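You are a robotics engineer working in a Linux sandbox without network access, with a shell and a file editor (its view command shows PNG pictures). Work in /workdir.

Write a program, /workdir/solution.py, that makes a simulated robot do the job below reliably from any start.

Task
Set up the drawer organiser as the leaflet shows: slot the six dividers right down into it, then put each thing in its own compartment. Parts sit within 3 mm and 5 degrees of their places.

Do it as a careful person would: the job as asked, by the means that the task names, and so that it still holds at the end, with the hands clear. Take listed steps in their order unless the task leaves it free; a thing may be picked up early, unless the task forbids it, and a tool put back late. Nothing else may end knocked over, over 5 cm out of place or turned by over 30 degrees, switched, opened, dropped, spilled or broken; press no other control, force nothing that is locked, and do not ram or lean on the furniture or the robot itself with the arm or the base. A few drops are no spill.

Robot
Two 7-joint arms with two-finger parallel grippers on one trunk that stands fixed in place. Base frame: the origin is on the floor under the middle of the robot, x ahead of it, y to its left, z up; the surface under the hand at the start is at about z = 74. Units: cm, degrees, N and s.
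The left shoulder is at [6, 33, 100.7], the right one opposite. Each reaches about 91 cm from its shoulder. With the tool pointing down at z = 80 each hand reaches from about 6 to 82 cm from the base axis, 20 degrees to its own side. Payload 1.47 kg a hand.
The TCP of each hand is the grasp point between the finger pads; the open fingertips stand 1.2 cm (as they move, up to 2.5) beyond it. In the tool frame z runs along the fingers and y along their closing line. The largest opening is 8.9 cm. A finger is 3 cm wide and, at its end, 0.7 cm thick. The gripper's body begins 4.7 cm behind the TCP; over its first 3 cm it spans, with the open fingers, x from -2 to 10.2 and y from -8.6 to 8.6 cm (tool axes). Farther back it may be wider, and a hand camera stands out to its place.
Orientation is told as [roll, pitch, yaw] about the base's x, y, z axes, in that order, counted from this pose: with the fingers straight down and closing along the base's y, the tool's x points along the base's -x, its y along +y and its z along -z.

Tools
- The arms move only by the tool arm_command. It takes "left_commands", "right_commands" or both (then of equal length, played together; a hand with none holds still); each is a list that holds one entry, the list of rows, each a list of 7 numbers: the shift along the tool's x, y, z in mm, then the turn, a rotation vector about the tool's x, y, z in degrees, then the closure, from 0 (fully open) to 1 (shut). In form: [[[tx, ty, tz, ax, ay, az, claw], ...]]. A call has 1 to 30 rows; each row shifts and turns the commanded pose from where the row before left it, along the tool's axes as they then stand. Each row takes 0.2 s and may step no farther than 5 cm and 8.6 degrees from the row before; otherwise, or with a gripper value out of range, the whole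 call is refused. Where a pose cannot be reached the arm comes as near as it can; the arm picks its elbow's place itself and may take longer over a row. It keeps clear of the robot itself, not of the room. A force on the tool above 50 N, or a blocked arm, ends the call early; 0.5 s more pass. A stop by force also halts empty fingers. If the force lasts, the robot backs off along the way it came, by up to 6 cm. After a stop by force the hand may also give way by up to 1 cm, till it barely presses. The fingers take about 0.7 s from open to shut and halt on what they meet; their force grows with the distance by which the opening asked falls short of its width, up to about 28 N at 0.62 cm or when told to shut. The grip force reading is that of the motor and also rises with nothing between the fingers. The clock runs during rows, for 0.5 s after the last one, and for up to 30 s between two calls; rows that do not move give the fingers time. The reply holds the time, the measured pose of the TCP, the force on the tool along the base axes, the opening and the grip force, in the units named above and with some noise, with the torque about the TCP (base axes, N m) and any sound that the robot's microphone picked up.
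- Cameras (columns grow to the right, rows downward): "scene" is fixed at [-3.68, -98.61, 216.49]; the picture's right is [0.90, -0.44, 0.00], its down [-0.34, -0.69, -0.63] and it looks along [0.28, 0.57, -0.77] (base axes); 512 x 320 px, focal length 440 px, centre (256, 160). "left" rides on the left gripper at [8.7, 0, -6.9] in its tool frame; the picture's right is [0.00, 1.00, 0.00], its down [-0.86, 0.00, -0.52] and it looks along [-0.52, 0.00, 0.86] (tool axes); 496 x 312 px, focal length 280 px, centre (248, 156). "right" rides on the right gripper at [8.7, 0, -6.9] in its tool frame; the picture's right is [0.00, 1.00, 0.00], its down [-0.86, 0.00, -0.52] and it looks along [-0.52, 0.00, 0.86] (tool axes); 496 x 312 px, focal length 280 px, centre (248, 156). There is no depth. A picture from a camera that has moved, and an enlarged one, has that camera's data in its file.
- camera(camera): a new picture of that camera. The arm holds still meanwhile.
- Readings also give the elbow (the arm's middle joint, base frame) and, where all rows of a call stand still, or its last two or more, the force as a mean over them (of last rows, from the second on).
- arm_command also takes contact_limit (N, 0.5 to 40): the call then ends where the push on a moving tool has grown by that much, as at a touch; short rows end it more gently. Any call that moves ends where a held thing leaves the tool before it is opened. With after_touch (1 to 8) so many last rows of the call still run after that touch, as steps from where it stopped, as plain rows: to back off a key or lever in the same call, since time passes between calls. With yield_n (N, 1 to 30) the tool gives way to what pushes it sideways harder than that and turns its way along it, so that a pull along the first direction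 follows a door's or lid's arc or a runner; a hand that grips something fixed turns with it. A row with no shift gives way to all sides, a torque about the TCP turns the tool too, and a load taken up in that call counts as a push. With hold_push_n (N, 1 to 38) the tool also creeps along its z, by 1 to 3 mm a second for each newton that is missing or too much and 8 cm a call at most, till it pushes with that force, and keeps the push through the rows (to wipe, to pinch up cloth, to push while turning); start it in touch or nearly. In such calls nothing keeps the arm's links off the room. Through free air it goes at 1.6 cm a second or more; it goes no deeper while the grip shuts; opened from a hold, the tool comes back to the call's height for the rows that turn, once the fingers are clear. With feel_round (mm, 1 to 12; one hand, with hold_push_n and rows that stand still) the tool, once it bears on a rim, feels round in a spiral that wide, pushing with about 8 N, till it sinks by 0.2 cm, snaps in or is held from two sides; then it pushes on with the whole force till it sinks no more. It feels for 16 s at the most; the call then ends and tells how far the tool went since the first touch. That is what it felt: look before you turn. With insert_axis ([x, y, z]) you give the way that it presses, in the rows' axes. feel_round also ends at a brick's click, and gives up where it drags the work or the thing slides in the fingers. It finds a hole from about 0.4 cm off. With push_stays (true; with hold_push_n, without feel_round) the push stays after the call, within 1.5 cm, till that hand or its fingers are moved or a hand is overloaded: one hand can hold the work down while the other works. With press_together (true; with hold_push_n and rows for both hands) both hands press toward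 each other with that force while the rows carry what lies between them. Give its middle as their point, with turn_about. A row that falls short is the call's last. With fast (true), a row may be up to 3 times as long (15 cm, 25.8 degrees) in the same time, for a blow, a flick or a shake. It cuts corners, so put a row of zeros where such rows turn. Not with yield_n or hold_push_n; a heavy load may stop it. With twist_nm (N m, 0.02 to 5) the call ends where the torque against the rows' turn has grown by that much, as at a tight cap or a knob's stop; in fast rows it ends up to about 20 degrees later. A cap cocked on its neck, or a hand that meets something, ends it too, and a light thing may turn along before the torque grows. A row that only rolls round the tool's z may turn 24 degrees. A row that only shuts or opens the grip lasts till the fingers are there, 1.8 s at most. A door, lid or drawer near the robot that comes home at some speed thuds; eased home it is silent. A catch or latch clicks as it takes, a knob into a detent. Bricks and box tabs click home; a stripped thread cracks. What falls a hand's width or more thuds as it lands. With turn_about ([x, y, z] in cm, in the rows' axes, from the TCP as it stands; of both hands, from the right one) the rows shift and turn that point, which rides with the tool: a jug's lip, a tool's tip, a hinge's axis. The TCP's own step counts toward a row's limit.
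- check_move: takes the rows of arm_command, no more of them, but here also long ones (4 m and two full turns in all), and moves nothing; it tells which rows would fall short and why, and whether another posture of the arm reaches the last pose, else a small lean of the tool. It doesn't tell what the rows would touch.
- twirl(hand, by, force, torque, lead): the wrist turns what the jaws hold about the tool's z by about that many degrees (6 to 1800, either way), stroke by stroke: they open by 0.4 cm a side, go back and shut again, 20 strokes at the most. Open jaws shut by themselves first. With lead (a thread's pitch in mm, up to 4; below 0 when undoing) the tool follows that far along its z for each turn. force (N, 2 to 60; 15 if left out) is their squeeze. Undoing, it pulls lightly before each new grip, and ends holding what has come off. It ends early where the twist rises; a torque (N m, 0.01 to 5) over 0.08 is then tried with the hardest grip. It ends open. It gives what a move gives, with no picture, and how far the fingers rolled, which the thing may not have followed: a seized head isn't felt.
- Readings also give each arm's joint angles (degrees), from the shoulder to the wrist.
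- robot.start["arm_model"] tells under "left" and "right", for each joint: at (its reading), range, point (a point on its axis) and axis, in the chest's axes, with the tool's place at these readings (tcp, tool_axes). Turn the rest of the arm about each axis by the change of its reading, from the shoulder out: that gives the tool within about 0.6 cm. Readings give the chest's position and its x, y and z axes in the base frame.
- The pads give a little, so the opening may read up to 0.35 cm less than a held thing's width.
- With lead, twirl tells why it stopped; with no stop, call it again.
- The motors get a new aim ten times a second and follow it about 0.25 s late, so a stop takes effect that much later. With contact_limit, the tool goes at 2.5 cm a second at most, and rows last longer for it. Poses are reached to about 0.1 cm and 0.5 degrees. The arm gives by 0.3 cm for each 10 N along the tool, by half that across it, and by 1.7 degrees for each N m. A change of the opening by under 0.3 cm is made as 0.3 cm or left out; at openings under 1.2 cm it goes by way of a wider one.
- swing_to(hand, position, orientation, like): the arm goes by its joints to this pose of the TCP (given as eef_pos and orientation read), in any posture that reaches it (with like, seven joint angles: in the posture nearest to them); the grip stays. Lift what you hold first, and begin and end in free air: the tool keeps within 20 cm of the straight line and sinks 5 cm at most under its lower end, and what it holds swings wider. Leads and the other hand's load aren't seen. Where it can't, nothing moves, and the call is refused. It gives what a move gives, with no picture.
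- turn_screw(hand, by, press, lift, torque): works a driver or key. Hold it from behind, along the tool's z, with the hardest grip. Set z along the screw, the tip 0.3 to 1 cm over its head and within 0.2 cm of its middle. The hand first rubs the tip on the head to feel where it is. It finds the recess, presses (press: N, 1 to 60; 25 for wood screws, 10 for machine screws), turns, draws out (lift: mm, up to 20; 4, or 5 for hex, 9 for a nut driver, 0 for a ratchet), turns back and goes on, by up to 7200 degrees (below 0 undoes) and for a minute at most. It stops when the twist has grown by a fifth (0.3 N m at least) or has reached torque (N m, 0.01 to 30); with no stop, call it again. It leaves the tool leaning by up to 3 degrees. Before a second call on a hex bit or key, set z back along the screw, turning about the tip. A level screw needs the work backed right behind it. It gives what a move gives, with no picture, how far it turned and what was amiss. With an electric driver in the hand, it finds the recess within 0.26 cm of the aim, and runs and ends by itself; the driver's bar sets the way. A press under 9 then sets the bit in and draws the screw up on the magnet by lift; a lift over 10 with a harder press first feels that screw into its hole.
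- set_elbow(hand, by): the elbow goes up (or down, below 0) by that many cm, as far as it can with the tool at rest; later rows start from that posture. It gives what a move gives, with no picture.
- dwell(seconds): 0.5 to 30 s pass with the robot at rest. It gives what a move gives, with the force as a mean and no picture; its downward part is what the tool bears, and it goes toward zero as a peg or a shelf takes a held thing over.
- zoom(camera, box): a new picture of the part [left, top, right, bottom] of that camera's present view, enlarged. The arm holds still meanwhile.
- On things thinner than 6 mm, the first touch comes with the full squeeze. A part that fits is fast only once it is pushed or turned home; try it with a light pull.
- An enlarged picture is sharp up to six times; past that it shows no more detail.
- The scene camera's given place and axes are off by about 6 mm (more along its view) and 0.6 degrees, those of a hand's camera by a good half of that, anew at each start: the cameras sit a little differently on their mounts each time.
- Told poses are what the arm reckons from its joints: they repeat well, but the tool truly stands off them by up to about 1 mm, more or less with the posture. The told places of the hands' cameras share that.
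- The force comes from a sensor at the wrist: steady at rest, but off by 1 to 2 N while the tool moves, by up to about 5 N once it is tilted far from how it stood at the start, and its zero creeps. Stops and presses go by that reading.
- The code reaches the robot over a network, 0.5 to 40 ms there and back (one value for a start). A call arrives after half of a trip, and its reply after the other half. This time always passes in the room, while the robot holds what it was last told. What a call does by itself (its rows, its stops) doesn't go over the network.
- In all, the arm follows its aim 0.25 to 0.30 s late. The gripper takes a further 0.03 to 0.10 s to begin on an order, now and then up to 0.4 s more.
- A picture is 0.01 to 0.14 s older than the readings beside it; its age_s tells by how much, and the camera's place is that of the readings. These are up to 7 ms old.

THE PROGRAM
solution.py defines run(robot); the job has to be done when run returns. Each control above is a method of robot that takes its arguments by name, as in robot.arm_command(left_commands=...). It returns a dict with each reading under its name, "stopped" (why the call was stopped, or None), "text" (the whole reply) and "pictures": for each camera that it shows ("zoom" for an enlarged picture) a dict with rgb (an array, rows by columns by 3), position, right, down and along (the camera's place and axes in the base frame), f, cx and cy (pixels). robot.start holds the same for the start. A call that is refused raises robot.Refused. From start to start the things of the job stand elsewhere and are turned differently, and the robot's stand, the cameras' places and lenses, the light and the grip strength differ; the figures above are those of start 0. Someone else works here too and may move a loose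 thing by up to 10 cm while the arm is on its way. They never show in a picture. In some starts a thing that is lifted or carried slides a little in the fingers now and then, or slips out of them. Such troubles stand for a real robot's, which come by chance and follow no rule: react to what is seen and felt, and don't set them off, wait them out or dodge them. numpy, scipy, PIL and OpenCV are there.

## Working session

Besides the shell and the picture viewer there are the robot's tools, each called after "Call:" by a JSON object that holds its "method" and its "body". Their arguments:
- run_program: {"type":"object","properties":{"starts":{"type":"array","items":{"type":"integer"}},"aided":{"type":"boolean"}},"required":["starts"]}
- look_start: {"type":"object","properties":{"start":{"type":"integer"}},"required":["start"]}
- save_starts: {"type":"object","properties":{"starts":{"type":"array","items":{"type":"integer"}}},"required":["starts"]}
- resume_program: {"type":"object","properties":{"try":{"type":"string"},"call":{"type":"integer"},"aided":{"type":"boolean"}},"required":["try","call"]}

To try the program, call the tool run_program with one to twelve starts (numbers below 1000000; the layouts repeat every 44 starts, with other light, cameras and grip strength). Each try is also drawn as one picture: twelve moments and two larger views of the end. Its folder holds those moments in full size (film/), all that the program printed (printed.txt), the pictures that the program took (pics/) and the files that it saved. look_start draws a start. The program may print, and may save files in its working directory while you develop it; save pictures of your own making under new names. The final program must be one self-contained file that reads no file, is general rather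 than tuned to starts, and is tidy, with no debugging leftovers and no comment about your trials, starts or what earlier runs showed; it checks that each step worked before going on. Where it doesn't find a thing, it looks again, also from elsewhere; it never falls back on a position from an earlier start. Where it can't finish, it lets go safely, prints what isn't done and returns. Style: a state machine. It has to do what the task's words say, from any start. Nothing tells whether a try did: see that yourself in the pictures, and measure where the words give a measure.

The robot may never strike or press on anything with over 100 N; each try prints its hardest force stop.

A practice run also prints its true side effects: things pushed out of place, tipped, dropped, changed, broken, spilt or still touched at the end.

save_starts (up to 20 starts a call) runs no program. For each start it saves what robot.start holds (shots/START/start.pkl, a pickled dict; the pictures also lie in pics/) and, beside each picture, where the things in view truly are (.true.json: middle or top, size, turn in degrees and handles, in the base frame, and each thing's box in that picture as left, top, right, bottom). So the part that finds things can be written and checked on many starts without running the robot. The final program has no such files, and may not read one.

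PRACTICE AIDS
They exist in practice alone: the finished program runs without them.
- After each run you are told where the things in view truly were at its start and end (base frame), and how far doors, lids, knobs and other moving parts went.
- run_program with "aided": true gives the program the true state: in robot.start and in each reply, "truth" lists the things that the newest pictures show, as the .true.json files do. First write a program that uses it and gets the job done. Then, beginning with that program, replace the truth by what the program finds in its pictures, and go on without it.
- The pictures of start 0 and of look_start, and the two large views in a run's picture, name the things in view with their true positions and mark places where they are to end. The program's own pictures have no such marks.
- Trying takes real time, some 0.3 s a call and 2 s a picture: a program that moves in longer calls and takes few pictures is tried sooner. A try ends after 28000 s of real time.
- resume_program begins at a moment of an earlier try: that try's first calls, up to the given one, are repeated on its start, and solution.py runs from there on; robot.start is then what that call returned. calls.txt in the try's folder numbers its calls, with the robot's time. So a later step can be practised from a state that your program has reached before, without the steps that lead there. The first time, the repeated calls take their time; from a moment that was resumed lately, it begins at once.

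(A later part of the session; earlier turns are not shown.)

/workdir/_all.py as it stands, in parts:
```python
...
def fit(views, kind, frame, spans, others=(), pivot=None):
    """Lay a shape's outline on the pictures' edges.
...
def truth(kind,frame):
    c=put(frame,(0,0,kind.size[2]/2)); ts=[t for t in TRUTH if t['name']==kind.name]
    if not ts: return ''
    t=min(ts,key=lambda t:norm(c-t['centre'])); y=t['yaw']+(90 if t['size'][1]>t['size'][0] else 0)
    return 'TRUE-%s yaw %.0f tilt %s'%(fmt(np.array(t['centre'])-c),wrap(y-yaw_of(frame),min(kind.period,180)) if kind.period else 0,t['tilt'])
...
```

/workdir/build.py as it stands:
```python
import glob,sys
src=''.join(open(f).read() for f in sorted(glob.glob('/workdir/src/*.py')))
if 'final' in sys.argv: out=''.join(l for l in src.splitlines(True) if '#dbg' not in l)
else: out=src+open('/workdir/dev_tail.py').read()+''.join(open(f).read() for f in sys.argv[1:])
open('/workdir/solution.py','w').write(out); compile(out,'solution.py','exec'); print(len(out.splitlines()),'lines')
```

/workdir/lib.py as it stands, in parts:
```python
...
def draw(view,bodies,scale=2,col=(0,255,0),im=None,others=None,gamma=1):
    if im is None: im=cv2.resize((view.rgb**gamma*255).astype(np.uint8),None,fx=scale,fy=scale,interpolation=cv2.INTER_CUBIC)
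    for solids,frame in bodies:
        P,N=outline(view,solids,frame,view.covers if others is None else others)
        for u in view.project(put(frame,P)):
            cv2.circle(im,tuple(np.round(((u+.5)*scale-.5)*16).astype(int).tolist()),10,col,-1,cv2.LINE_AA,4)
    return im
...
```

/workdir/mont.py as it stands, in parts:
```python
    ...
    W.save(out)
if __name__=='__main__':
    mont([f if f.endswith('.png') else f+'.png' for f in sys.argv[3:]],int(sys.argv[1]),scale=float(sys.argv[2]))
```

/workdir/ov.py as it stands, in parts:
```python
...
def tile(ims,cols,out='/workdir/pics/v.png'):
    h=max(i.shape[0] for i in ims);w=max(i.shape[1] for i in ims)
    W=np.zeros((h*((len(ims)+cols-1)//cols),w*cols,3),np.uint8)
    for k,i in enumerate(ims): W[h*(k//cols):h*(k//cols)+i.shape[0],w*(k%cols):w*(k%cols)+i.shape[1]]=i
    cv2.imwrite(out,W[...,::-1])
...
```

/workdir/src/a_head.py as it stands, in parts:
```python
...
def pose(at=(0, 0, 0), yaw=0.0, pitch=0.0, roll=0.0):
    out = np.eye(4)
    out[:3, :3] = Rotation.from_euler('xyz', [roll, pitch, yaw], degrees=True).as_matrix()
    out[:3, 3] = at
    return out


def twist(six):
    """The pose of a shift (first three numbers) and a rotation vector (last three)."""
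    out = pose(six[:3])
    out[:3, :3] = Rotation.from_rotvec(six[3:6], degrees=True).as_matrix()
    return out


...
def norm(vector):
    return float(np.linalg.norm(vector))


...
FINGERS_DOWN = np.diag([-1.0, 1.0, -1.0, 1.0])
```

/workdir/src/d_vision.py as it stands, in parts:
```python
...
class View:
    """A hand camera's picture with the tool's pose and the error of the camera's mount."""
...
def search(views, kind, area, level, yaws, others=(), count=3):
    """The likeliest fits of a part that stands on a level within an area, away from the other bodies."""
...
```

```bash
cd /workdir && python build.py
```

```text
1248 lines
```

Call:
{"method": "run_program", "body": {"starts": [0,8,12], "aided": true}}

```text
start 0: the program ran to its end; ended at 597 s after 337 calls; force stops 0; side effects: none; picture: runs/009_start0/film.png
truly, at the start (base frame, cm): drawer organiser middle [45.9, 5.0, 75.8], turned -90.0 degrees; long divider middle [49.5, 43.5, 76.0], turned 0.0 degrees; long divider middle [49.5, 40.3, 76.0], turned 0.0 degrees; cross divider middle [49.5, 37.1, 76.0], turned 0.0 degrees; cross divider middle [49.5, 33.9, 76.0], turned 0.0 degrees; cross divider middle [49.5, 30.7, 76.0], turned 0.0 degrees; short divider middle [49.5, 27.5, 76.0], turned 0.0 degrees; memo cube middle [45.2, -27.1, 76.5], turned 46.0 degrees; staple box middle [63.0, -6.7, 76.1], turned -87.0 degrees; paper clip tub middle [36.0, -37.2, 76.4], turned -12.0 degrees; hole punch middle [55.8, -17.7, 76.6], turned 2.0 degrees; address stamp middle [47.7, -37.0, 77.3], turned -68.0 degrees; correction fluid bottle middle [62.4, -1.1, 77.7], turned -57.0 degrees; battery carton middle [37.3, -28.2, 77.0], turned -100.0 degrees; paste pot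 middle [65.5, 13.6, 77.0], turned -74.0 degrees; block rubber middle [57.4, -36.3, 75.4], turned -113.0 degrees
truly, at the end (base frame, cm): drawer organiser middle [46.1, 5.0, 75.8], turned -90.0 degrees; long divider middle [43.4, 5.1, 75.9], turned -90.0 degrees; long divider middle [48.6, 5.0, 75.9], turned -90.0 degrees; cross divider middle [46.1, 8.3, 75.9], turned 0.0 degrees; cross divider middle [46.1, 13.0, 75.9], turned 0.0 degrees; cross divider middle [46.0, 1.8, 75.9], turned 0.0 degrees; short divider middle [49.0, -3.0, 75.9], turned 0.0 degrees; staple box middle [63.0, -6.7, 76.1], turned -87.0 degrees; paper clip tub middle [36.0, -37.2, 76.4], turned -12.0 degrees; hole punch middle [55.8, -17.7, 76.6], turned 2.0 degrees; address stamp middle [47.7, -37.0, 77.3], turned -68.0 degrees; correction fluid bottle middle [62.4, -1.1, 77.7], turned -57.0 degrees; paste pot middle [65.5, 13.6, 77.0], turned -74.0 degrees; block rubber middle [57.4, -36.3, 75.4], turned -113.0 degrees; washi tape roll middle [52.0, 16.1, 76.0], turned -77.0 degrees; drawing pin box middle [62.6, 21.7, 76.1], turned -84.0 degrees
place: the left hand was stopped on its way
recover: still holding
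Not done: drawing pin box, twine spool, rubber band tub, block rubber, paste pot, battery carton, address stamp, correction fluid bottle, staple box, paper clip tub, memo cube, hole punch

start 8: the program ran to its end; ended at 912 s after 496 calls; force stops 0; side effects: do cells is still touched; picture: runs/009_start8/film.png
truly, at the start (base frame, cm): drawer organiser middle [54.9, 13.4, 75.8], turned -91.0 degrees; long divider middle [59.5, 48.5, 76.0], turned 0.0 degrees; long divider middle [59.5, 45.3, 76.0], turned 0.0 degrees; cross divider middle [59.5, 42.1, 76.0], turned 0.0 degrees; cross divider middle [59.5, 38.9, 76.0], turned 0.0 degrees; cross divider middle [59.5, 35.7, 76.0], turned 0.0 degrees; short divider middle [59.5, 32.5, 76.0], turned 0.0 degrees; memo cube middle [54.5, -20.6, 76.5], turned 154.0 degrees; staple box middle [73.0, -1.7, 76.1], turned -87.0 degrees; paper clip tub middle [46.5, -30.7, 76.4], turned -90.0 degrees; hole punch middle [65.0, -11.7, 76.6], turned 0.0 degrees; address stamp middle [56.2, -30.7, 77.3], turned -70.0 degrees; correction fluid bottle middle [73.0, 5.3, 77.7], turned -90.0 degrees; battery carton middle [46.2, -21.5, 77.0], turned -102.0 degrees; paste pot middle [73.0, 19.3, 77.0], turned -90.0 degrees; block rubber middle [66.0, -30.3, 75.4], turned -115.0 degrees
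truly, at the end (base frame, cm): drawer organiser middle [54.9, 13.4, 75.8], turned -91.0 degrees; long divider middle [52.3, 13.5, 75.9], turned -91.0 degrees; long divider middle [57.5, 13.4, 75.9], turned -91.0 degrees; cross divider middle [54.9, 10.2, 75.9], turned -1.0 degrees; cross divider middle [55.0, 16.6, 75.9], turned -1.0 degrees; cross divider middle [55.1, 21.4, 75.9], turned -1.0 degrees; short divider middle [57.8, 5.4, 75.9], turned -1.0 degrees; memo cube middle [54.5, -20.6, 76.5], turned 154.0 degrees; staple box middle [73.0, -1.7, 76.1], turned -87.0 degrees; hole punch middle [65.0, -11.7, 76.6], turned 0.0 degrees; address stamp middle [56.2, -30.7, 77.3], turned -70.0 degrees; correction fluid bottle middle [73.0, 5.3, 77.7], turned -90.0 degrees; battery carton middle [31.9, -46.0, 100.6], turned -90.0 degrees; paste pot middle [55.2, 7.7, 77.1], turned -96.0 degrees; block rubber middle [54.7, 2.5, 75.5], turned -90.0 degrees; washi tape roll middle [61.2, 24.3, 76.0], turned 163.0 degrees
pick: the right hand did not get to its place
pick: the left hand did not get to its place
pick: the right hand did not get to its place
pick: the right hand did not get to its place
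pick: the right hand did not get to its place
pick: the right hand did not get to its place
pick: the right hand did not get to its place
pick: the right hand did not get to its place
pick: the left hand did not get to its place
place: the right hand was stopped on its way
recover: still holding
Not done: twine spool, battery carton, address stamp, correction fluid bottle, staple box, paper clip tub, memo cube, hole punch

start 12: the program ran to its end; ended at 290 s after 161 calls; force stops 0; side effects: do long0 is still touched; picture: runs/009_start12/film.png
truly, at the start (base frame, cm): drawer organiser middle [54.3, -4.0, 75.8], turned -83.0 degrees; long divider middle [58.2, 33.9, 76.0], turned 0.0 degrees; long divider middle [58.2, 30.7, 76.0], turned 0.0 degrees; cross divider middle [58.2, 27.5, 76.0], turned 0.0 degrees; cross divider middle [58.2, 24.3, 76.0], turned 0.0 degrees; cross divider middle [58.3, 21.1, 76.0], turned 0.0 degrees; short divider middle [58.3, 17.9, 76.0], turned 0.0 degrees; memo cube middle [57.5, -37.5, 76.5], turned 89.0 degrees; staple box middle [71.6, -15.1, 76.1], turned 78.0 degrees; paper clip tub middle [48.6, -46.3, 76.4], turned -95.0 degrees; hole punch middle [68.8, -29.1, 76.6], turned -5.0 degrees; address stamp middle [58.2, -47.2, 77.3], turned -75.0 degrees; correction fluid bottle middle [73.0, -9.7, 77.7], turned -90.0 degrees; battery carton middle [48.9, -34.4, 77.0], turned 28.0 degrees; paste pot middle [73.0, 4.3, 77.0], turned -90.0 degrees; block rubber middle [66.5, -46.6, 75.4], turned -30.0 degrees
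truly, at the end (base frame, cm): drawer organiser middle [54.2, -3.6, 75.8], turned -83.0 degrees; long divider middle [31.7, 46.2, 102.6], turned -90.0 degrees; long divider middle [56.8, -3.3, 75.9], turned -83.0 degrees; cross divider middle [58.2, 27.5, 76.0], turned 0.0 degrees; cross divider middle [58.2, 24.3, 76.0], turned 0.0 degrees; cross divider middle [58.3, 21.1, 76.0], turned 0.0 degrees; short divider middle [58.3, 17.9, 76.0], turned 0.0 degrees; memo cube middle [57.5, -37.5, 76.5], turned 89.0 degrees; staple box middle [71.6, -15.1, 76.1], turned 78.0 degrees; paper clip tub middle [48.6, -46.3, 76.4], turned -95.0 degrees; hole punch middle [68.8, -29.1, 76.6], turned -5.0 degrees; address stamp middle [58.2, -47.2, 77.3], turned -75.0 degrees; correction fluid bottle middle [73.0, -9.7, 77.7], turned -90.0 degrees; battery carton middle [48.9, -34.4, 77.0], turned 28.0 degrees; paste pot middle [73.0, 4.3, 77.0], turned -90.0 degrees; block rubber middle [66.5, -46.6, 75.4], turned -30.0 degrees
slot: the long divider does not go into its slots
recover: still holding
Not done: long divider, cross divider, cross divider, cross divider, short divider, stamp tin, washi tape roll, drawing pin box, twine spool, rubber band tub, block rubber, paste pot, battery carton, address stamp, correction fluid bottle, staple box, paper clip tub, memo cube, hole punch
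```

```bash
cd /workdir; sed -n 1,200p runs/009_start8/log.txt | grep -v "left at\|right at" | sed -n 1,75p | cut -c1-210
```

```text
c0 f-1 == SURVEY None 0.00
c5 f0 box 0.48 fit(<54.67 13.24 74.00|0.0 0.0 -91.34> s0.54 n130)
c17 f5 calibrated [-0.22 0.02 -0.47 -0.15 0.13 -0.10] [0.43 0.54] jitter 0.02 support 0.86
c17 f5 right fit(<54.94 13.35 73.94|0.0 0.0 -91.42> s0.86 n1104)
c29 f10 calibrated [0.35 0.27 -0.58 0.12 0.25 0.09] [0.23 0.46] jitter 0.01 support 0.85
c29 f10 left fit(<55.03 13.38 74.01|0.0 0.0 -91.47> s0.85 n1138)
c29 f10 == CHOOSE None 68.10
c29 f10 == FIND long divider 68.10
c34 f11 search cross divider 0.74 fit(<59.42 35.80 74.60|0.0 0.0 0.06> s0.85 n507)
c34 f12 search cross divider 0.75 fit(<59.43 38.98 74.60|0.0 0.0 0.07> s0.84 n504)
c34 f13 search cross divider 0.68 fit(<59.52 42.22 74.60|0.0 0.0 0.04> s0.91 n504)
c34 f14 search long divider 0.54 fit(<59.49 45.38 74.60|0.0 0.0 0.09> s0.79 n725)
c34 f15 search long divider 0.50 fit(<59.50 48.59 74.60|0.0 0.0 0.09> s0.83 n709)
c34 f16 search short divider 0.77 fit(<59.60 32.59 74.60|0.0 0.0 0.06> s0.81 n368)
c34 f16 == DECIDE long divider 78.20
c34 f16 plan left  0.28 0.40 2.20 [59.49 45.38 78.05 180.09 0.00 0.00] [57.59 13.30 77.85 88.56 0.00 0.00]
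c34 f16 == PICK long divider 78.20
c39 f17 above fit(<59.58 45.40 74.60|0.0 0.0 0.09> s0.89 n326) [0.09 0.02 0.00] TRUE-[-0.08 -0.10 0.00] yaw -0 tilt 0
c41 f17    settle [0.09 0.09 0.10 0.09 0.20 -0.20]
c42 f17    settle [-0.04 0.08 -0.02 0.09 -0.10 0.20]
c43 f17    settle [-0.03 -0.03 -0.02 0.09 -0.10 0.20]
c44 f19 around fit(<59.59 45.38 74.60|0.0 0.0 0.02> s0.85 n317) [0.01 -0.02 0.00] both fit(<59.59 45.38 74.61|0.0 0.0 0.01> s0.88 n642)
c45 f19 gripped 0.40 0.40 22.40 [0.10 0.20 0.80]
c46 f19 lifted 0.40 [0.30 0.10 0.50] [-0.02 0.08 0.01]
c46 f19 == SLOT long divider 104.10
c49 f21 watch box fit(<55.01 13.48 74.00|0.0 0.0 -91.40> s0.90 n121) <-0.11 0.02 0.00|0.0 0.0 0.04> held <-0.02 0.00 3.48|-179.8 0.2 -0.09> -> <-0.22 0.00 3.39|-179.8 0.2 -0.09> 0.66 274
c49 f22    6dof <-0.13 0.08 3.32|179.7 0.3 -0.02>
c50 f24    own box <0.00 0.00 0.00|0.0 0.0 -0.23> own held <-0.22 -0.02 3.39|-179.9 0.2 0.19>
c51 f24    settle [0.13 0.12 0.01 -0.13 -0.03 -0.20]
c52 f24    settle [-0.07 0.01 0.01 -0.13 -0.03 -0.20]
c53 f24    settle [0.05 0.00 0.04 0.37 0.07 0.50]
c54 f24    settle [-0.02 -0.04 0.02 -0.13 -0.03 -0.20]
c55 f24    settle [0.07 0.05 -0.05 -0.13 -0.03 -0.20]
c56 f24    settle [-0.01 -0.05 0.06 -0.13 -0.03 -0.20]
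c58 f24    down 3.20 [0.03 0.03 3.17 -0.37 -0.07 -0.50] F [0.00 -0.30 0.70] M [0.08 0.07 0.05]
c59 f24    down 2.80 [0.04 -0.01 2.73 -0.37 -0.07 -0.50] F [0.20 0.00 0.30] M [0.03 0.07 0.03]
c60 f24    down 2.40 [0.04 -0.03 2.36 -0.37 -0.07 -0.50] F [0.50 0.10 0.60] M [-0.01 0.12 0.03]
c61 f24    down 2.00 [0.04 -0.00 2.01 -0.37 -0.07 -0.50] F [0.00 0.20 0.10] M [-0.02 0.05 0.03]
c62 f24    down 1.40 [0.04 0.01 1.39 -0.37 -0.07 -0.50] F [-0.20 0.20 0.40] M [-0.03 0.01 0.04]
c63 f24    down 1.00 [0.03 -0.01 0.99 -0.37 -0.07 -0.50] F [0.60 0.20 0.10] M [-0.02 0.09 0.03]
c64 f24    down 0.60 [0.04 -0.01 0.62 -0.37 -0.07 -0.50] F [0.30 -0.40 0.50] M [0.06 0.08 0.03]
c65 f24    down 0.30 [0.03 -0.01 0.26 -0.37 -0.07 -0.50] F [0.50 0.10 0.40] M [-0.01 0.08 0.03]
c66 f24    down 0.10 [0.04 -0.00 0.20 -0.37 -0.07 -0.50] F [-0.20 0.20 3.30] M [0.03 0.10 0.03]
c67 f24    down 0 [0.05 -0.00 0.19 -0.37 -0.07 -0.50] F [-1.10 0.80 5.20] M [0.00 0.11 0.04]
c68 f24    down -0.10 [0.06 -0.01 0.19 -0.37 -0.07 -0.50] F [-1.70 1.20 6.90] M [0.01 0.18 0.06]
c69 f24    down -0.20 [0.08 -0.01 0.19 -0.37 -0.07 -0.50] F [-2.80 1.40 8.90] M [0.06 0.19 0.07]
c72 f24 == CHECK long divider 145.50
c73 f25 seated <0.00 0.00 0.30|0.0 0.3 0.00> 0.70 362 TRUE-[0.01 -0.10 0.10] yaw -1 tilt 0
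c73 f25 == CHOOSE long divider 145.50
c73 f25 == FIND long divider 145.50
c73 f25 == DECIDE long divider 145.50
c73 f25 plan left  0.28 0.40 2.20 [59.50 48.59 78.05 180.09 0.00 0.00] [52.39 13.43 77.85 88.56 0.00 0.00]
c73 f25 == PICK long divider 145.50
c76 f26 above fit(<59.60 48.60 74.60|0.0 0.0 0.06> s0.89 n326) [0.10 0.02 0.00] TRUE-[-0.10 -0.10 0.00] yaw -0 tilt 0
c78 f26    settle [0.12 0.16 0.07 0.06 0.00 -0.20]
c79 f26    settle [0.01 -0.00 0.07 0.06 0.00 -0.20]
c80 f28 around fit(<59.58 48.60 74.60|0.0 0.0 0.05> s0.86 n317) [-0.02 -0.01 0.00] both fit(<59.58 48.60 74.60|0.0 0.0 0.05> s0.88 n644)
c81 f28 gripped 0.40 0.40 22.00 [1.40 0.40 3.40]
c82 f28 lifted 0.40 [0.50 0.30 0.40] [-0.04 0.09 -0.01]
c82 f28 == SLOT long divider 161.00
c85 f30 watch box fit(<55.08 13.40 74.00|0.0 0.0 -91.64> s0.89 n105) <-0.03 0.09 0.00|0.0 0.0 -0.19> held <0.01 0.00 3.54|179.9 0.1 0.04> -> <-0.15 0.00 3.42|179.9 0.2 0.04> 0.80 257
c85 f31    6dof <-0.13 0.06 3.36|179.6 0.1 -0.09>
c86 f33    own box <0.00 0.06 0.00|0.0 0.0 -0.27> own held <-0.15 0.00 3.42|179.9 0.2 0.08>
c87 f33    settle [0.07 0.17 0.01 -0.20 -0.23 -0.30]
c88 f33    settle [0.02 -0.02 0.01 -0.20 0.17 0.00]
c89 f33    settle [-0.08 0.05 0.02 0.30 0.17 0.00]
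c90 f33    settle [0.03 -0.06 0.01 -0.20 -0.13 0.40]
c91 f33    settle [-0.01 0.06 0.01 0.30 0.17 0.00]
c92 f33    settle [-0.03 -0.01 -0.01 -0.20 -0.23 -0.30]
c94 f33    down 3.20 [-0.03 0.04 3.17 -0.30 -0.17 -0.00] F [0.20 -0.10 0.40] M [0.02 0.06 0.00]
c95 f33    down 2.80 [0.02 -0.01 2.85 -0.30 -0.27 -0.10] F [1.30 0.30 0.70] M [0.00 0.07 -0.03]
c96 f33    down 2.40 [-0.07 0.01 2.41 -0.40 -0.17 -0.00] F [0.20 -0.70 0.40] M [0.10 0.01 -0.03]
c97 f33    down 2.00 [-0.02 0.00 2.03 -0.30 -0.17 -0.00] F [0.60 0.10 0.80] M [0.00 0.11 0.00]
c98 f33    down 1.40 [-0.03 0.03 1.41 -0.30 -0.17 -0.00] F [0.10 0.10 0.60] M [-0.01 0.04 -0.01]
c99 f33    down 1.00 [-0.01 0.02 1.06 -0.30 -0.17 -0.00] F [0.40 -0.20 0.60] M [0.00 0.09 -0.01]
```

```bash
cd /workdir && grep -E "gripped|watch box|6dof|own box|STOP|seated|down (3.20|2.40|1.00|-0.20)|TROUB|calibr|left fit|right fit" runs/009_start12/log.txt | cut -d' ' -f1,3- | sed 's/fit(<[^>]*>//' | cut -c1-200 | head -60
```

```text
c17 calibrated [-0.43 0.17 0.25 0.07 0.21 0.03] [0.08 0.68] jitter 0.02 support 0.88
c17 right  s0.88 n1179)
c29 calibrated [-0.16 -0.23 -0.41 0.07 -0.03 -0.16] [-0.01 0.63] jitter 0.02 support 0.90
c29 left  s0.90 n1136)
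c44 gripped 0.40 0.40 25.70 [0.10 0.20 -0.10]
c48 watch box  s0.88 n121) <-0.11 0.08 0.00|0.0 0.0 -0.05> held <-0.01 0.00 3.45|179.8 0.2 0.22> -> <0.04 0.00 3.36|179.8 0.4 0.22> 0.79 305
c48    6dof <-0.09 -0.04 3.39|179.9 0.5 0.38>
c49    own box <0.00 -0.03 0.00|0.0 0.0 0.03> own held <0.04 0.01 3.36|179.8 0.3 0.03>
c57    down 3.20 [-0.03 -0.07 3.23 -0.24 -0.22 0.30] F [0.50 0.00 -0.40] M [0.00 0.08 0.01]
c59    down 2.40 [-0.03 -0.04 2.45 -0.24 -0.22 0.30] F [0.50 -0.30 -0.30] M [-0.01 0.07 0.02]
c62    down 1.00 [-0.01 -0.01 1.00 -0.24 -0.22 0.30] F [0.30 -0.10 -0.40] M [0.03 0.05 0.00]
c68    down -0.20 [0.02 -0.03 0.19 -0.24 0.18 0.30] F [-2.00 1.10 5.80] M [-0.11 0.08 0.02]
c72 seated <0.00 0.00 0.20|0.0 0.1 0.00> 0.89 371 TRUE-[-0.10 0.08 0.10] yaw 0 tilt 0
c79 gripped 0.40 0.40 25.80 [0.70 0.10 0.00]
c83 watch box  s0.89 n106) <-0.17 0.05 0.00|0.0 0.0 -0.06> held <-0.05 0.00 3.40|-179.8 0.1 -0.18> -> <-0.22 0.00 3.33|-179.8 -0.1 -0.18> 0.84 274
c83    6dof <-0.18 0.04 3.27|-179.7 -0.1 -0.17>
c84    own box <0.00 -0.03 0.00|0.0 0.0 0.01> own held <-0.22 -0.01 3.33|-179.8 -0.2 0.03>
c90    down 3.20 [-0.02 -0.04 3.24 -0.04 -0.01 -0.20] F [0.30 0.30 -0.20] M [-0.04 0.06 0.01]
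c92    down 2.40 [0.09 -0.08 2.59 -0.14 0.69 -0.10] F [0.10 0.80 3.00] M [-0.49 0.03 -0.04]
c95    down 1.00 [0.16 -0.18 1.68 -0.14 0.59 -0.10] F [-1.70 2.40 10.00] M [-0.35 0.12 -0.03]
c96 left STOPPED stopped in row 7 (left hand): the force on the tool changed by as much as was asked; the commanded pose now lies on the row's line, as far along as the tool got [51.94 -4.77 79.41 96.
c98 watch box  s0.89 n104) <-0.15 0.06 0.00|0.0 0.0 -0.01> held <-0.22 0.00 3.33|-179.8 -0.1 -0.18> -> <-0.03 0.00 2.70|-179.8 3.3 -0.18> 0.64 257
c98    6dof <-0.01 0.06 2.65|-179.8 3.3 -0.31>
c99    own box <0.00 -0.04 0.00|0.0 0.0 0.04> own held <-0.03 -0.04 2.70|-179.8 3.3 0.12>
c107    down 3.20 [-0.04 0.02 3.18 0.17 -0.06 0.20] F [0.20 0.10 -0.20] M [-0.04 0.04 0.01]
c109    down 2.40 [-0.03 -0.02 2.58 0.27 0.84 0.10] F [0.10 0.70 3.10] M [-0.44 -0.02 0.01]
c112 left STOPPED stopped in row 7 (left hand): the force on the tool changed by as much as was asked; the commanded pose now lies on the row's line, as far along as the tool got [51.97 -4.62 79.34 96
c112    down 1.00 [0.07 -0.05 2.25 0.07 0.64 -0.00] F [-0.10 0.10 0.90] M [-0.03 0.02 -0.01]
c114 watch box  s0.90 n99) <-0.56 0.07 0.00|0.0 0.0 -0.21> held <-0.03 0.00 2.70|-179.8 3.3 -0.18> -> <0.08 -0.00 3.15|-179.8 8.6 -0.19> 0.78 263
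c114    6dof <0.09 0.02 3.13|-179.8 8.6 -0.23>
c115    own box <-0.00 -0.01 0.00|0.0 0.0 -0.12> own held <0.08 -0.01 3.15|-179.9 8.6 0.03>
c123    down 3.20 [-0.03 -0.01 3.23 0.09 0.07 0.20] F [-0.40 0.30 0.90] M [-0.21 -0.06 0.00]
c125    down 2.40 [0.02 -0.05 2.52 0.09 0.57 -0.10] F [-0.40 0.20 3.10] M [-0.43 -0.06 -0.02]
c128    down 1.00 [0.09 -0.11 1.71 0.09 0.37 -0.20] F [-2.30 1.40 11.30] M [-0.18 0.03 0.02]
c129 left STOPPED stopped in row 7 (left hand): the force on the tool changed by as much as was asked; the commanded pose now lies on the row's line, as far along as the tool got [51.73 -4.89 79.22 96
c131 watch box  s0.87 n98) <-0.55 0.08 0.00|0.0 0.0 -0.22> held <0.08 -0.00 3.15|-179.8 8.6 -0.19> -> <0.04 0.00 2.55|-179.8 12.4 -0.19> 0.60 177
c131    6dof <-0.02 0.08 2.49|-179.9 12.5 -0.21>
c132    own box <0.31 0.00 0.00|0.0 0.0 -0.16> own held <0.03 -0.05 2.55|-179.8 12.4 0.22>
c135    down 3.20 [-0.01 0.03 3.24 0.00 0.04 -0.00] F [-0.30 0.00 -0.60] M [0.00 -0.04 0.00]
c137    down 2.40 [0.05 -0.05 2.58 0.00 0.84 -0.00] F [-0.30 0.20 2.40] M [-0.39 -0.05 -0.01]
c140 left STOPPED stopped in row 6 (left hand): the force on the tool changed by as much as was asked; the commanded pose now lies on the row's line, as far along as the tool got [52.00 -5.09 79.14 96
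c140    down 1.00 [0.17 -0.05 2.25 0.00 0.34 -0.00] F [-0.20 0.10 0.70] M [-0.17 -0.04 0.02]
c142 watch box  s0.89 n96) <-0.54 0.09 0.00|0.0 0.0 -0.22> held <0.04 0.00 2.55|-179.8 12.4 -0.19> -> <0.16 0.00 2.98|-179.9 18.3 -0.19> 0.74 145
c142    6dof <0.16 0.02 2.96|-179.8 18.2 -0.29>
c143    own box <-0.40 0.02 0.00|0.0 0.0 -0.15> own held <0.15 -0.01 2.98|-179.9 18.2 0.00>
c151    down 3.20 [0.01 -0.05 3.24 -0.38 0.04 -0.11] F [-0.60 -0.10 0.70] M [-0.15 -0.10 -0.01]
c153    down 2.40 [0.05 -0.11 2.57 -0.28 0.44 -0.21] F [-0.40 0.40 2.20] M [-0.32 -0.10 0.01]
c156    down 1.00 [0.11 -0.12 1.66 -0.28 0.34 -0.41] F [-1.00 0.60 9.20] M [-0.14 -0.08 -0.05]
c157 left STOPPED stopped in row 6 (left hand): the force on the tool changed by as much as was asked; the commanded pose now lies on the row's line, as far along as the tool got [51.91 -5.14 78.94 96
c158 TROUBLE the long divider does not go into its slots
c158 TROUBLE still holding
```

```bash
cd /workdir && cat > rp.py <<'E'
from lib import *
class Run:
    def __init__(s,name):
        s.R=pickle.load(open(glob.glob(f'/workdir/runs/{name}/rec.pkl')[0],'rb')); s.cache={}
    def bodies(s,bs): return [(eval(n,vars(S)),f) for n,f in bs]
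    def view(s,ref):
        no,cam,cov=ref; d=s.R['views'][no]
        pic=dict(rgb=cv2.imdecode(d['png'],1),f=d['f'],cx=d['centre'][0]+.5,cy=d['centre'][1]+.5,right=cam[:3,0],down=cam[:3,1],along=cam[:3,2])
        v=View(pic,d['tool'][:3,3],d['opening'],np.zeros(6)); v.tool=d['tool']; v.camera=cam; v.eye=cam[:3,3]; v.covers=s.bodies(cov); v.truth=d['truth']; v.call=d['call']
        return v
    def get(s,i):
        t,vs,k,frame,spans,others,pivot,res,sup=s.R['fits'][i]
        return dict(type=t,views=[s.view(v) for v in vs],kind=getattr(S,k),frame=frame,spans=spans,others=s.bodies(others),pivot=pivot,res=res,support=sup)
    def redo(s,i,**kw):
        g={**s.get(i),**kw}
        if g['type']=='fit': return fit(g['views'],g['kind'],g['frame'],g['spans'],g['others'],g['pivot'])
        return search(g['views'],g['kind'],g['frame'],*g['spans'],g['others'])
    def show(s,i,scale=1.5,k=0,gamma=.8,res=None,extra=()):
        g=s.get(i); v=g['views'][k]
        im=draw(v,[(g['kind'].solids,g['res'] if res is None else res)],scale,others=v.covers+g['others'],gamma=gamma)
        for j in extra:
            h=s.get(j); im=draw(v,[(h['kind'].solids,h['res'])],scale,col=(255,0,255),im=im,others=v.covers+h['others'])
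        cv2.putText(im,f"f{i} {g['kind'].name} {g['support']:.2f}",(3,14),0,.5,(255,255,0)); return im
def tr(v,kind,frame):
    S.TRUTH[:]=v.truth; return truth(kind,frame)
if __name__=='__main__':
    ims=[]; sc=1.5
    for a in sys.argv[1:]:
        if a.startswith('x'): sc=float(a[1:])
        elif '_' in a: r=Run(a)
        else:
            p=[int(b) for b in a.split('+')]; ims.append(r.show(p[0],sc,extra=p[1:]))
    tile(ims,int(3.05/sc))
E
python rp.py 009_start8 21+20 23+24 30+29 25; for s in 0 8; do grep -E "watch box|own box|down (2.40|-0.20)|seated" runs/009_start$s/log.txt | cut -d' ' -f3- | sed 's/fit(<[^>]*>//; s/held <[^>]*> ->//' | cut -c1-130 | paste - - - - - | sed 's/ 0.00|0.0 0.0//g; s/own held.*\tdown 2.40//; s/  */ /g' | cut -c1-420; done
```

```text
watch box s0.88 n126) <0.01 -0.04 0.04> <-0.08 0.00 3.72|180.0 0.2 -0.09> 0.80 304	 own box <0.00 -0.00 0.01> own held <-0.08 0.00 3.72|-180.0 0.2 0.01>	 down 2.40 [-0.03 0.04 2.47 -0.21 -0.19 -0.10] F [0.10 0.20 -0.20] M [-0.05 -0.01 0.09]	 down -0.20 [-0.02 0.01 -0.01 -0.21 0.11 -0.20] F [0.10 0.40 1.30] M [-0.22 0.01 0.04]	seated <0.00 0.00 -0.05|0.0 0.1 0.00> 0.87 361 TRUE-[-0.05 -0.04 0.10] yaw 0 tilt 0
watch box s0.88 n113) <0.03 -0.04 -0.05> <-0.13 -0.00 3.54|-179.8 0.3 -0.08> 0.83 266	 own box <-0.00 -0.02 -0.17> own held <-0.13 -0.01 3.54|-179.8 0.3 0.06>	 down 2.40 [-0.00 -0.01 2.50 -0.03 -0.05 -0.40] F [-0.20 0.40 0.00] M [-0.06 -0.02 0.00]	 down -0.20 [0.01 -0.02 -0.01 -0.03 0.15 -0.40] F [-0.40 -0.10 1.60] M [-0.09 -0.03 0.03]	seated <-0.00 0.00 0.05|-0.0 -0.0 0.00> 0.83 360 TRUE-[0.05 -0.05 0.10] yaw 0 tilt
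watch box s0.83 n118) <0.01 -0.06 -0.04> <-0.07 0.00 3.42|179.9 -0.2 -0.03> 0.81 270	 own box <0.05 -0.06 0.02> own held <-0.08 0.00 3.42|179.8 -0.2 0.05>	 down 2.40 [-0.03 0.08 2.50 -0.07 -0.06 -0.10] F [-0.10 0.40 0.40] M [-0.06 -0.02 0.01]	 down -0.20 [0.04 0.04 0.09 -0.07 -0.16 -0.10] F [-1.30 1.50 5.80] M [-0.06 0.09 -0.04]	seated <0.00 0.00 0.18|-0.0 -0.0 0.00> 0.82 207 TRUE-[0.02 0.01 0.10] yaw 0 tilt 0
watch box s0.81 n130) <0.03 -0.03 -0.04> <0.02 0.00 3.41|179.6 -0.2 -0.17> 0.76 282	 own box <0.10 0.05 -0.11> own held <0.02 0.02 3.41|179.6 -0.2 0.02>	 down 2.40 [0.06 0.08 2.54 0.07 -0.31 0.30] F [0.00 -0.20 -0.20] M [-0.07 0.00 0.00]	 down -0.20 [0.06 0.03 0.15 0.07 -0.11 0.20] F [-1.70 0.90 5.70] M [0.00 -0.01 0.03]	seated <-0.00 -0.00 0.18|0.0 0.0 0.00> 0.85 224 TRUE-[0.03 0.06 0.10] yaw 0 tilt 0
watch box s0.81 n120) <-0.17 0.02 -0.05> <-0.17 0.00 3.41|179.9 -0.0 0.12> 0.83 279	 own box <-0.11 0.07 -0.16> own held <-0.17 0.01 3.41|179.9 -0.0 -0.01>	 down 2.40 [0.12 -0.02 3.17 -0.02 -0.23 -0.10] F [-2.60 2.90 12.50] M [0.05 0.31 0.09]	watch box s0.83 n120) <-0.04 0.15 -0.12> <-0.23 0.00 3.41|179.9 -0.9 0.12> 0.83 265	 own box <0.06 0.16 -0.25> own held <-0.23 0.01 3.41|180.0 -0.8 -0.00>
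 down 2.40 [-0.00 -0.05 2.47 -0.12 0.33 0.10] F [0.10 0.20 0.40] M [-0.02 -0.04 -0.04]	 down -0.20 [0.04 -0.05 0.12 0.18 0.13 0.10] F [-1.30 1.80 6.60] M [0.02 0.20 -0.13]	seated <0.00 0.00 0.21|-0.0 -0.0 0.00> 0.93 240 TRUE-[0.06 0.06 0.10] yaw 0 tilt 0	watch box s0.79 n127) <-0.03 0.09 -0.04> <-1.92 -0.00 3.48|179.7 -0.1 0.06> 0.81 222	 own box <0.01 0.12 -0.16> own held <-1.92 0.02 3.47|179.7 -0.2 -0.04>
 down 2.40 [0.00 0.00 2.45 -0.26 0.06 -0.00] F [-0.20 -0.70 0.00] M [0.00 -0.05 -0.01]	 down -0.20 [0.01 -0.08 0.13 -0.16 -0.04 -0.00] F [-1.20 0.90 4.70] M [0.01 -0.01 0.01]	seated <0.00 -0.00 0.10|0.0 0.2 0.00> 0.92 192 TRUE-[-0.00 -0.08 0.10] yaw 0 tilt 0		
watch box s0.90 n121) <-0.11 0.02 0.04> <-0.22 0.00 3.39|-179.8 0.2 -0.09> 0.66 274	 own box <0.00 0.00 -0.23> own held <-0.22 -0.02 3.39|-179.9 0.2 0.19>	 down 2.40 [0.04 -0.03 2.36 -0.37 -0.07 -0.50] F [0.50 0.10 0.60] M [-0.01 0.12 0.03]	 down -0.20 [0.08 -0.01 0.19 -0.37 -0.07 -0.50] F [-2.80 1.40 8.90] M [0.06 0.19 0.07]	seated <0.00 0.00 0.30|0.0 0.3 0.00> 0.70 362 TRUE-[0.01 -0.10 0.10] yaw -1 tilt 0
watch box s0.89 n105) <-0.03 0.09 -0.19> <-0.15 0.00 3.42|179.9 0.2 0.04> 0.80 257	 own box <0.00 0.06 -0.27> own held <-0.15 0.00 3.42|179.9 0.2 0.08>	 down 2.40 [-0.07 0.01 2.41 -0.40 -0.17 -0.00] F [0.20 -0.70 0.40] M [0.10 0.01 -0.03]	 down -0.20 [-0.00 -0.01 0.20 -0.40 0.13 -0.20] F [-0.50 0.70 7.40] M [-0.21 0.07 -0.03]	seated <0.00 0.00 0.17|0.0 0.3 0.00> 0.78 359 TRUE-[-0.09 -0.03 0.10] yaw -1 tilt 0
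watch box s0.77 n116) <-0.09 0.05 -0.18> <-0.05 0.00 3.37|179.8 -0.1 0.10> 0.80 268	 own box <0.03 -0.07 -0.07> own held <-0.05 -0.00 3.37|179.8 -0.2 0.01>	 down 2.40 [0.05 0.02 2.38 -0.35 0.20 -0.40] F [0.60 1.30 0.80] M [0.06 0.08 0.00]	 down -0.20 [0.11 0.01 0.15 -0.35 -0.20 -0.30] F [-1.20 0.50 8.00] M [0.03 0.37 0.00]	seated <0.00 0.00 0.22|0.0 0.1 0.00> 0.84 206 TRUE-[0.01 -0.01 0.10] yaw -1 tilt 0
watch box s0.77 n129) <0.01 0.11 -0.15> <-0.09 -0.00 3.36|-179.9 0.1 0.08> 0.81 282	 own box <0.17 0.10 -0.39> own held <-0.09 -0.02 3.36|-179.8 0.1 0.03>	 down 2.40 [0.02 -0.09 2.51 0.06 0.14 0.20] F [0.30 -0.80 1.30] M [0.02 0.05 -0.07]	 down -0.20 [0.04 -0.08 0.18 0.16 0.04 0.10] F [-2.20 0.70 7.90] M [0.03 0.13 -0.02]	seated <0.00 0.00 0.15|-0.0 -0.3 0.00> 0.85 222 TRUE-[0.03 -0.07 0.10] yaw 0 tilt 0
watch box s0.73 n120) <-0.12 0.07 0.20> <-0.04 0.00 3.38|-179.8 0.3 0.31> 0.88 267	 own box <-0.03 0.10 -0.16> own held <-0.04 -0.03 3.38|-179.7 0.3 0.32>	 down 2.40 [0.03 0.02 2.45 -0.26 -0.02 0.20] F [0.30 1.50 0.60] M [0.04 0.11 -0.04]	 down -0.20 [0.04 -0.02 0.19 0.14 0.18 -0.00] F [-2.20 1.40 7.30] M [0.03 -0.15 -0.10]	seated <0.00 0.00 0.19|-0.0 -0.3 0.00> 0.93 239 TRUE-[-0.00 -0.07 0.10] yaw 0 tilt 0
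watch box s0.74 n125) <0.00 -0.02 0.28> <-1.96 -0.00 3.49|-179.7 2.6 -0.10> 0.88 221	 own box <0.11 0.01 0.11> own held <-1.96 -0.03 3.49|-179.6 2.6 0.05>	 down 2.40 [-0.07 0.01 2.39 -0.34 -0.09 -0.10] F [0.40 0.30 0.70] M [-0.13 0.07 -0.01]	 down -0.20 [-0.08 -0.02 0.19 -0.24 0.01 0.20] F [-1.10 0.90 7.00] M [0.04 0.26 0.05]	seated <0.00 -0.00 0.19|0.0 0.2 0.00> 0.89 208 TRUE-[-0.06 -0.04 0.10] yaw -1 tilt 0
```

View /workdir/pics/v.png

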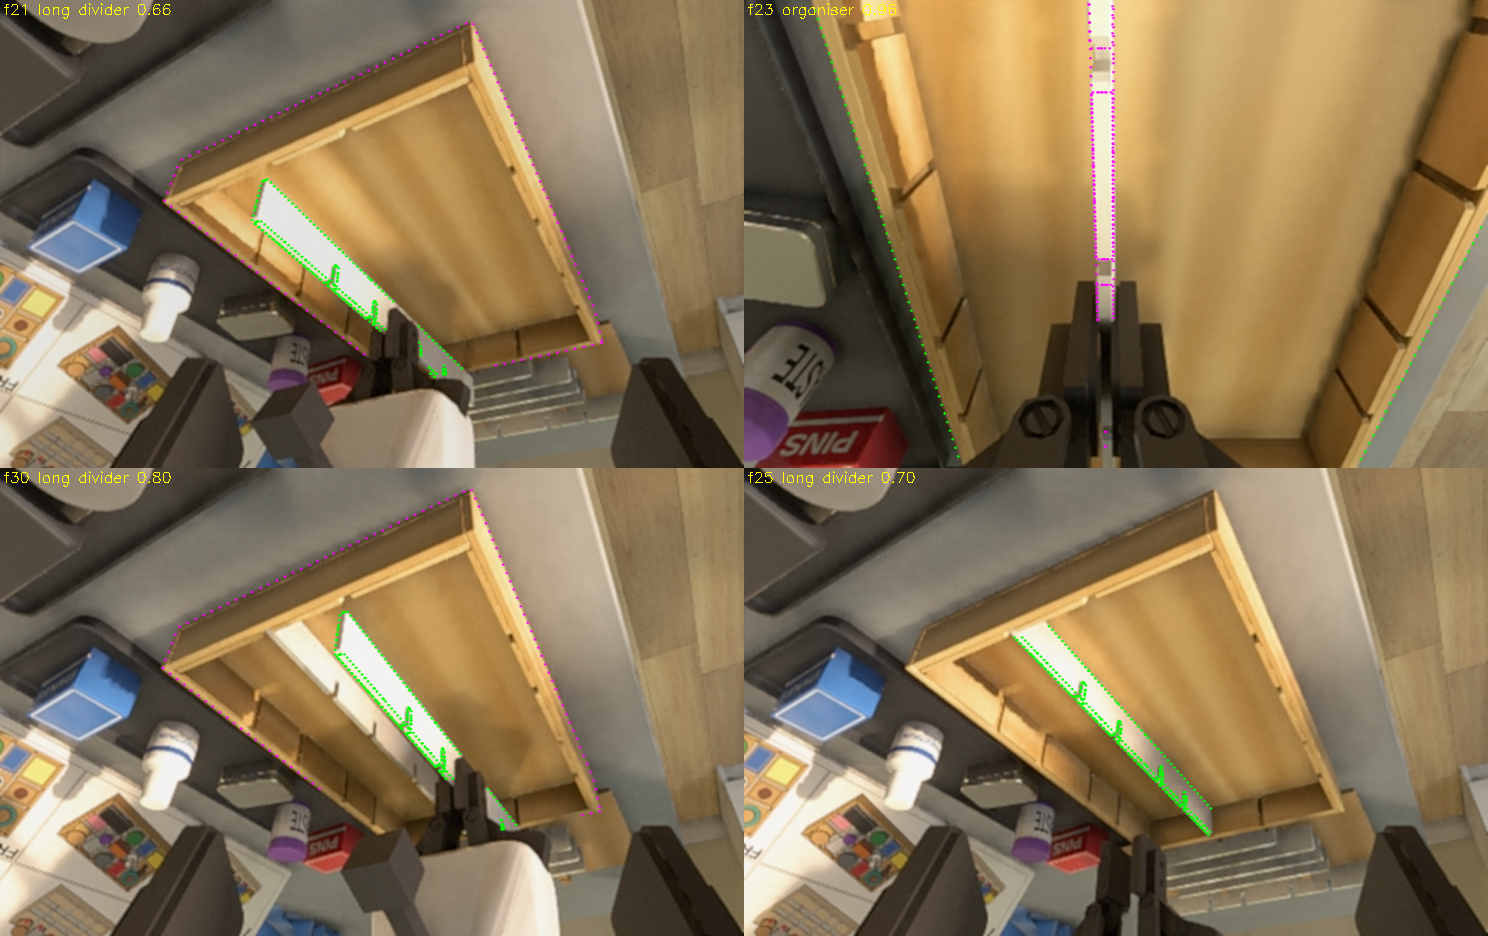

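```bash
cd /workdir && grep -A200 "FIND stamp tin" runs/009_start0/log.txt | grep -v "settle\|==\|search\|lifted" | cut -d' ' -f2- | cut -c1-250 | sed -n 7,40p; grep -B1 "TROUBLE" runs/009_start8/log.txt | grep -v "^--" | cut -c1-200 | sed -n '1,6p;17,22p'; grep -h ELBOW runs/009_start8/log.txt | cut -c1-200 | head -5; grep "plan" runs/009_start8/log.txt | sed -n '10,12p'; ls runs/009_start8/film
```

```text
f76 right at [51.01 -26.95 97.25 -89.90 19.10 0.30] [-18 -3 16 121 22 64 -101] elbow [9 -32 130]
f76 right at [46.95 -30.16 97.60 -40.00 16.00 0.10] [-17 -1 15 116 10 78 -145] elbow [10 -32 130]
f90 plan right  1.47 3.70 5.50 [62.93 5.70 78.41 -145.90 0.00 0.00] [51.94 -0.65 78.41 -180.20 0.00 0.00]
f90 right at [62.98 5.69 85.99 -145.80 0.10 0.20] [27 52 12 57 -10 71 4] elbow [28 -19 114]
f91 above fit(<62.87 5.71 74.40|0.0 0.0 34.33> s0.78 n174) [-0.05 0.01 0.00] 
f93 around fit(<62.87 5.69 74.40|0.0 0.0 34.38> s0.59 n247) [0.00 -0.02 0.00] both fit(<62.76 5.62 74.29|0.0 0.0 34.13> s0.77 n420)
f93 gripped 3.72 3.70 25.00 [0.20 0.40 0.10]
f93 right at [52.06 -0.65 86.01 -180.10 -0.30 0.30] [27 24 8 102 -4 53 38] elbow [20 -24 125]
f95 in hand <0.00 0.00 4.02|180.0 0.0 0.17> -> <-0.42 0.02 4.37|179.6 -3.6 0.18> 0.84 164  grid <-0.30 -0.00 0.00|0.0 0.0 0.04> 0.66 520
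f95    release 1.20
f97 in hand <-0.42 0.02 4.37|179.6 -3.6 0.18> -> <-0.07 -0.01 4.09|179.8 -1.2 0.18> 0.78 134  grid <-0.13 -0.05 0.00|0.0 0.0 0.09> 0.62 297
f97    release 1.40
f98 checked <-0.09 -0.14 0.00|0.0 0.0 0.31> 0.93 123 
f98 plan right  1.24 5.20 7.00 [57.14 -27.01 78.82 -165.00 0.00 0.00] [51.99 16.05 78.82 -150.20 0.00 0.00]
f98 right at [57.23 -27.01 86.12 -165.20 0.20 0.10] [4 15 2 115 0 48 -7] elbow [19 -31 127]
f99 above fit(<57.06 -27.02 74.40|0.0 0.0 0.00> s0.87 n217) [-0.08 -0.01 0.00] 
f101 around fit(<57.03 -27.01 74.40|0.0 0.0 0.00> s0.75 n311) [-0.03 0.01 0.00] both fit(<57.08 -26.99 74.48|0.0 0.0 0.00> s0.85 n530)
f101 gripped 5.05 5.20 27.60 [0.00 0.50 -0.20]
f101 right at [52.13 16.04 86.51 -150.40 0.10 0.10] [39 47 12 64 -10 68 22] elbow [24 -16 116]
f103 in hand <0.05 0.00 4.40|179.9 0.1 14.80> -> <-0.01 -0.00 4.34|180.0 -0.7 14.80> 0.75 260  grid <0.24 0.07 0.00|0.0 0.0 0.10> 0.66 360
f103    release 1.30
f105 in hand <-0.01 -0.00 4.34|180.0 -0.7 14.80> -> <0.07 0.01 4.28|179.9 0.4 14.80> 0.76 239  grid <-0.09 -0.23 0.00|0.0 0.0 -1.46> 0.73 151
f105    release 1.40
f106 checked <0.02 -0.13 0.00|0.0 0.0 0.00> 0.65 199 
f106 plan left  0.55 3.60 5.40 [63.02 21.34 79.42 183.70 0.00 0.00] [51.97 10.50 79.42 179.80 0.00 0.00]
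f106 right at [32.20 -46.02 104.11 -90.20 0.00 0.30] [5 -41 -23 137 -15 82 -99] elbow [-9 -36 125]
f106 left at [62.92 21.46 86.13 183.60 0.10 0.20] [-26 36 47 97 -30 59 34] elbow [25 38 122]
f107 above fit(<62.95 21.31 74.40|0.0 0.0 4.04> s0.82 n399) [-0.07 -0.03 0.00] 
f109 around fit(<62.95 21.32 74.40|0.0 0.0 3.95> s0.87 n518) [-0.00 0.00 0.00] both fit(<62.89 21.32 74.30|0.0 0.0 4.21> s0.89 n912)
f109 gripped 3.60 3.60 25.30 [-0.60 -0.10 0.20]
f109 left STOPPED stopped in row 7 (left hand): the held thing left the tool; the commanded pose is now the measured one [61.58 20.18 87.13 183.70 0.00 -0.10] F [-0.20 -0.20 -0.10] M [0.04 -0.02 0.01]
f109 TROUBLE the left hand was stopped on its way
f109 TROUBLE still holding
f109 left at [31.97 46.03 104.06 90.10 0.00 -0.10] [-49 -39 16 137 10 80 -127] elbow [-2 20 126]
c323 f101 right at [32.05 -46.06 103.43 -89.90 0.00 -0.30] [-35 -37 6 138 4 79 -121] elbow [-4 -24 127]
c323 f101 TROUBLE the right hand did not get to its place
c368 f117 left at [31.63 45.69 104.25 90.10 -0.20 0.10] [-58 -42 22 137 14 83 -132] elbow [0 18 125]
c368 f117 TROUBLE the left hand did not get to its place
c374 f117 right at [46.53 -12.35 85.43 -149.80 -0.40 -0.30] [-36 15 64 128 -18 46 10] elbow [16 -35 128]
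c374 f117 TROUBLE the right hand did not get to its place
c476 f141 left at [31.70 45.63 104.19 90.10 -0.10 0.10] [-55 -41 21 137 13 82 -131] elbow [-1 18 125]
c476 f141 TROUBLE the left hand did not get to its place
c493 f146 right STOPPED stopped in row 12 (right hand): the force on the tool changed by as much as was asked; the commanded pose now lies on the row's line, as far along as the tool got [55.11 13.56 
c493 f146 TROUBLE the right hand was stopped on its way
c493 f146 == RECOVER battery carton 904.60
c495 f146 TROUBLE still holding
c327 f101 plan left  1.32 5.20 6.00 [48.73 4.58 78.82 178.56 0.00 0.00] [61.27 24.34 78.82 178.56 0.00 0.00]
c347 f109 plan left  0.53 3.60 5.40 [73.06 26.34 79.42 183.94 0.00 0.00] [61.13 18.79 79.42 178.56 0.00 0.00]
c367 f117 plan right  0.21 5.00 6.80 [46.50 -12.34 79.96 -150.00 0.00 0.00] [60.71 2.09 79.96 -151.44 0.00 0.00]
00_0s.png
01_41s.png
02_68s.png
03_110s.png
04_156s.png
05_224s.png
06_279s.png
07_389s.png
08_537s.png
09_711s.png
10_794s.png
11_912s.png
```

```bash
cd /workdir && cat > t11.py <<'E'
from rp import *
r=Run(sys.argv[1]); calls=r.R['calls']
for h in ('right','left'):
    T=None; last=np.zeros(6)
    for i,(n,k,rep) in enumerate(calls):
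        M=pose(rep[h+'_eef_pos'],*rep[h+'_orientation'][::-1])@FINGERS_DOWN
        if n=='arm_command' and h+'_commands' in k:
            if T is None: T=M; continue
            for row in k[h+'_commands'][0]: T=T@twist(np.r_[np.array(row[:3])/10,row[3:6]])
            e=np.r_[M[:3,3]-T[:3,3],Rotation.from_matrix(M[:3,:3]@T[:3,:3].T).as_rotvec(degrees=True)]
            if norm(e[:3]-last[:3])>.35 or rep['stopped']: print(h,i,e,rep[h+'_eef_pos'],len(k[h+'_commands'][0]),'lim' if 'contact_limit' in k else '',rep['stopped'] and rep['stopped'][:60],rep['text'][:0])
            last=e
            if rep['stopped']: T=M; last=np.zeros(6)
print(calls[315][2]['text'])
E
python t11.py 009_start8 | cut -c1-600
```

```text
Traceback (most recent call last):
  File "/workdir/t11.py", line 6, in <module>
    M=pose(rep[h+'_eef_pos'],*rep[h+'_orientation'][::-1])@FINGERS_DOWN
           ~~~^^^^^^^^^^^^^^
KeyError: 'right_eef_pos'
```

```bash
cd /workdir && sed -i "s/^        M=pose/        if h+'_eef_pos' not in rep: continue\n        M=pose/" t11.py && python t11.py 009_start8 | cut -c1-600; python - <<'E'
import sys; sys.argv=['']
sys.path.insert(0,'/workdir')
from rp import *
r=Run('009_start8')
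for n,k,rep in r.R['calls']:
    if n in('camera','zoom') and n not in locals().setdefault('seen',[]): seen.append(n); print(n,list(rep),rep['text'][:300])
E
```

```text
right 318 [ 0.29  0.06  0.    0.32  0.05 -0.3 ] [48.54, 4.37, 79.71] 6  None 
right 492 [ 0.38  0.16  2.03 -0.09  0.17 -0.31] [55.06, 13.54, 83.08] 18 lim stopped in row 12 (right hand): the force on the tool change 
left 70 [ 0.03  0.08 -0.1   0.18  0.    0.13] [57.66, 13.09, 79.62] 6  None 
left 106 [ 0.04  0.04 -0.08 -0.03  0.11  0.03] [52.35, 13.32, 79.67] 6  None 
left 257 [-0.02 -0.07 -0.11  0.31  0.13  0.38] [59.89, 5.39, 79.64] 6  None 
left 367 [-0.34 -0.29  0.24  0.4   0.1   0.3 ] [31.68, 45.71, 104.26] 17  None 
left 409 [-0.01 -0.09 -0.04  0.17 -0.1   0.  ] [56.03, -12.56, 86.18] 23  None 
t: 569.0
left_eef_pos: [31.85, 45.75, 104.18]
left_orientation: [0.1, -0.1, 90.0]
left_contact_force: [0.3, 0.4, 0.8]
left_mean force: [0.27, 0.47, 0.61]
left_moment: [-0.07, 0.07, -0.01]
left_width: 8.88
left_grasp_force: 0.0
left_joint angles: [-46.6, -39.4, 14.9, 137.4, 9.4, 81.2, -126.5]
left_elbow: [-3.12, 21.4, 126.6]
right_eef_pos: [48.68, 4.63, 78.9]
right_orientation: [-0.2, 0.2, -166.0]
right_contact_force: [-1.4, 0.3, 7.5]
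right_mean force: [-1.46, 0.23, 7.62]
right_moment: [-0.06, 0.04, -0.04]
right_width: 5.21
right_grasp_force: 21.7
right_joint angles: [-92.9, -48.8, 124.2, 101.3, 48.1, 56.9, -2.1]
right_elbow: [11.49, -9.3, 117.79]
right joints allow a turn about the tool's z of: [180.0, -200.0]
chest position: [-0.01, 0.0, 100.7]
chest axes: [[1.0, 0.0, 0.0002], [0.0, 1.0, 0.0], [-0.0002, 0.0, 1.0]]
camera ['stopped', 'text', 'taken', 'truth'] taken
zoom ['stopped', 'text', '1.21 times; it has an f, cx and cy of its own', 'truth'] 1.21 times; it has an f, cx and cy of its own
```

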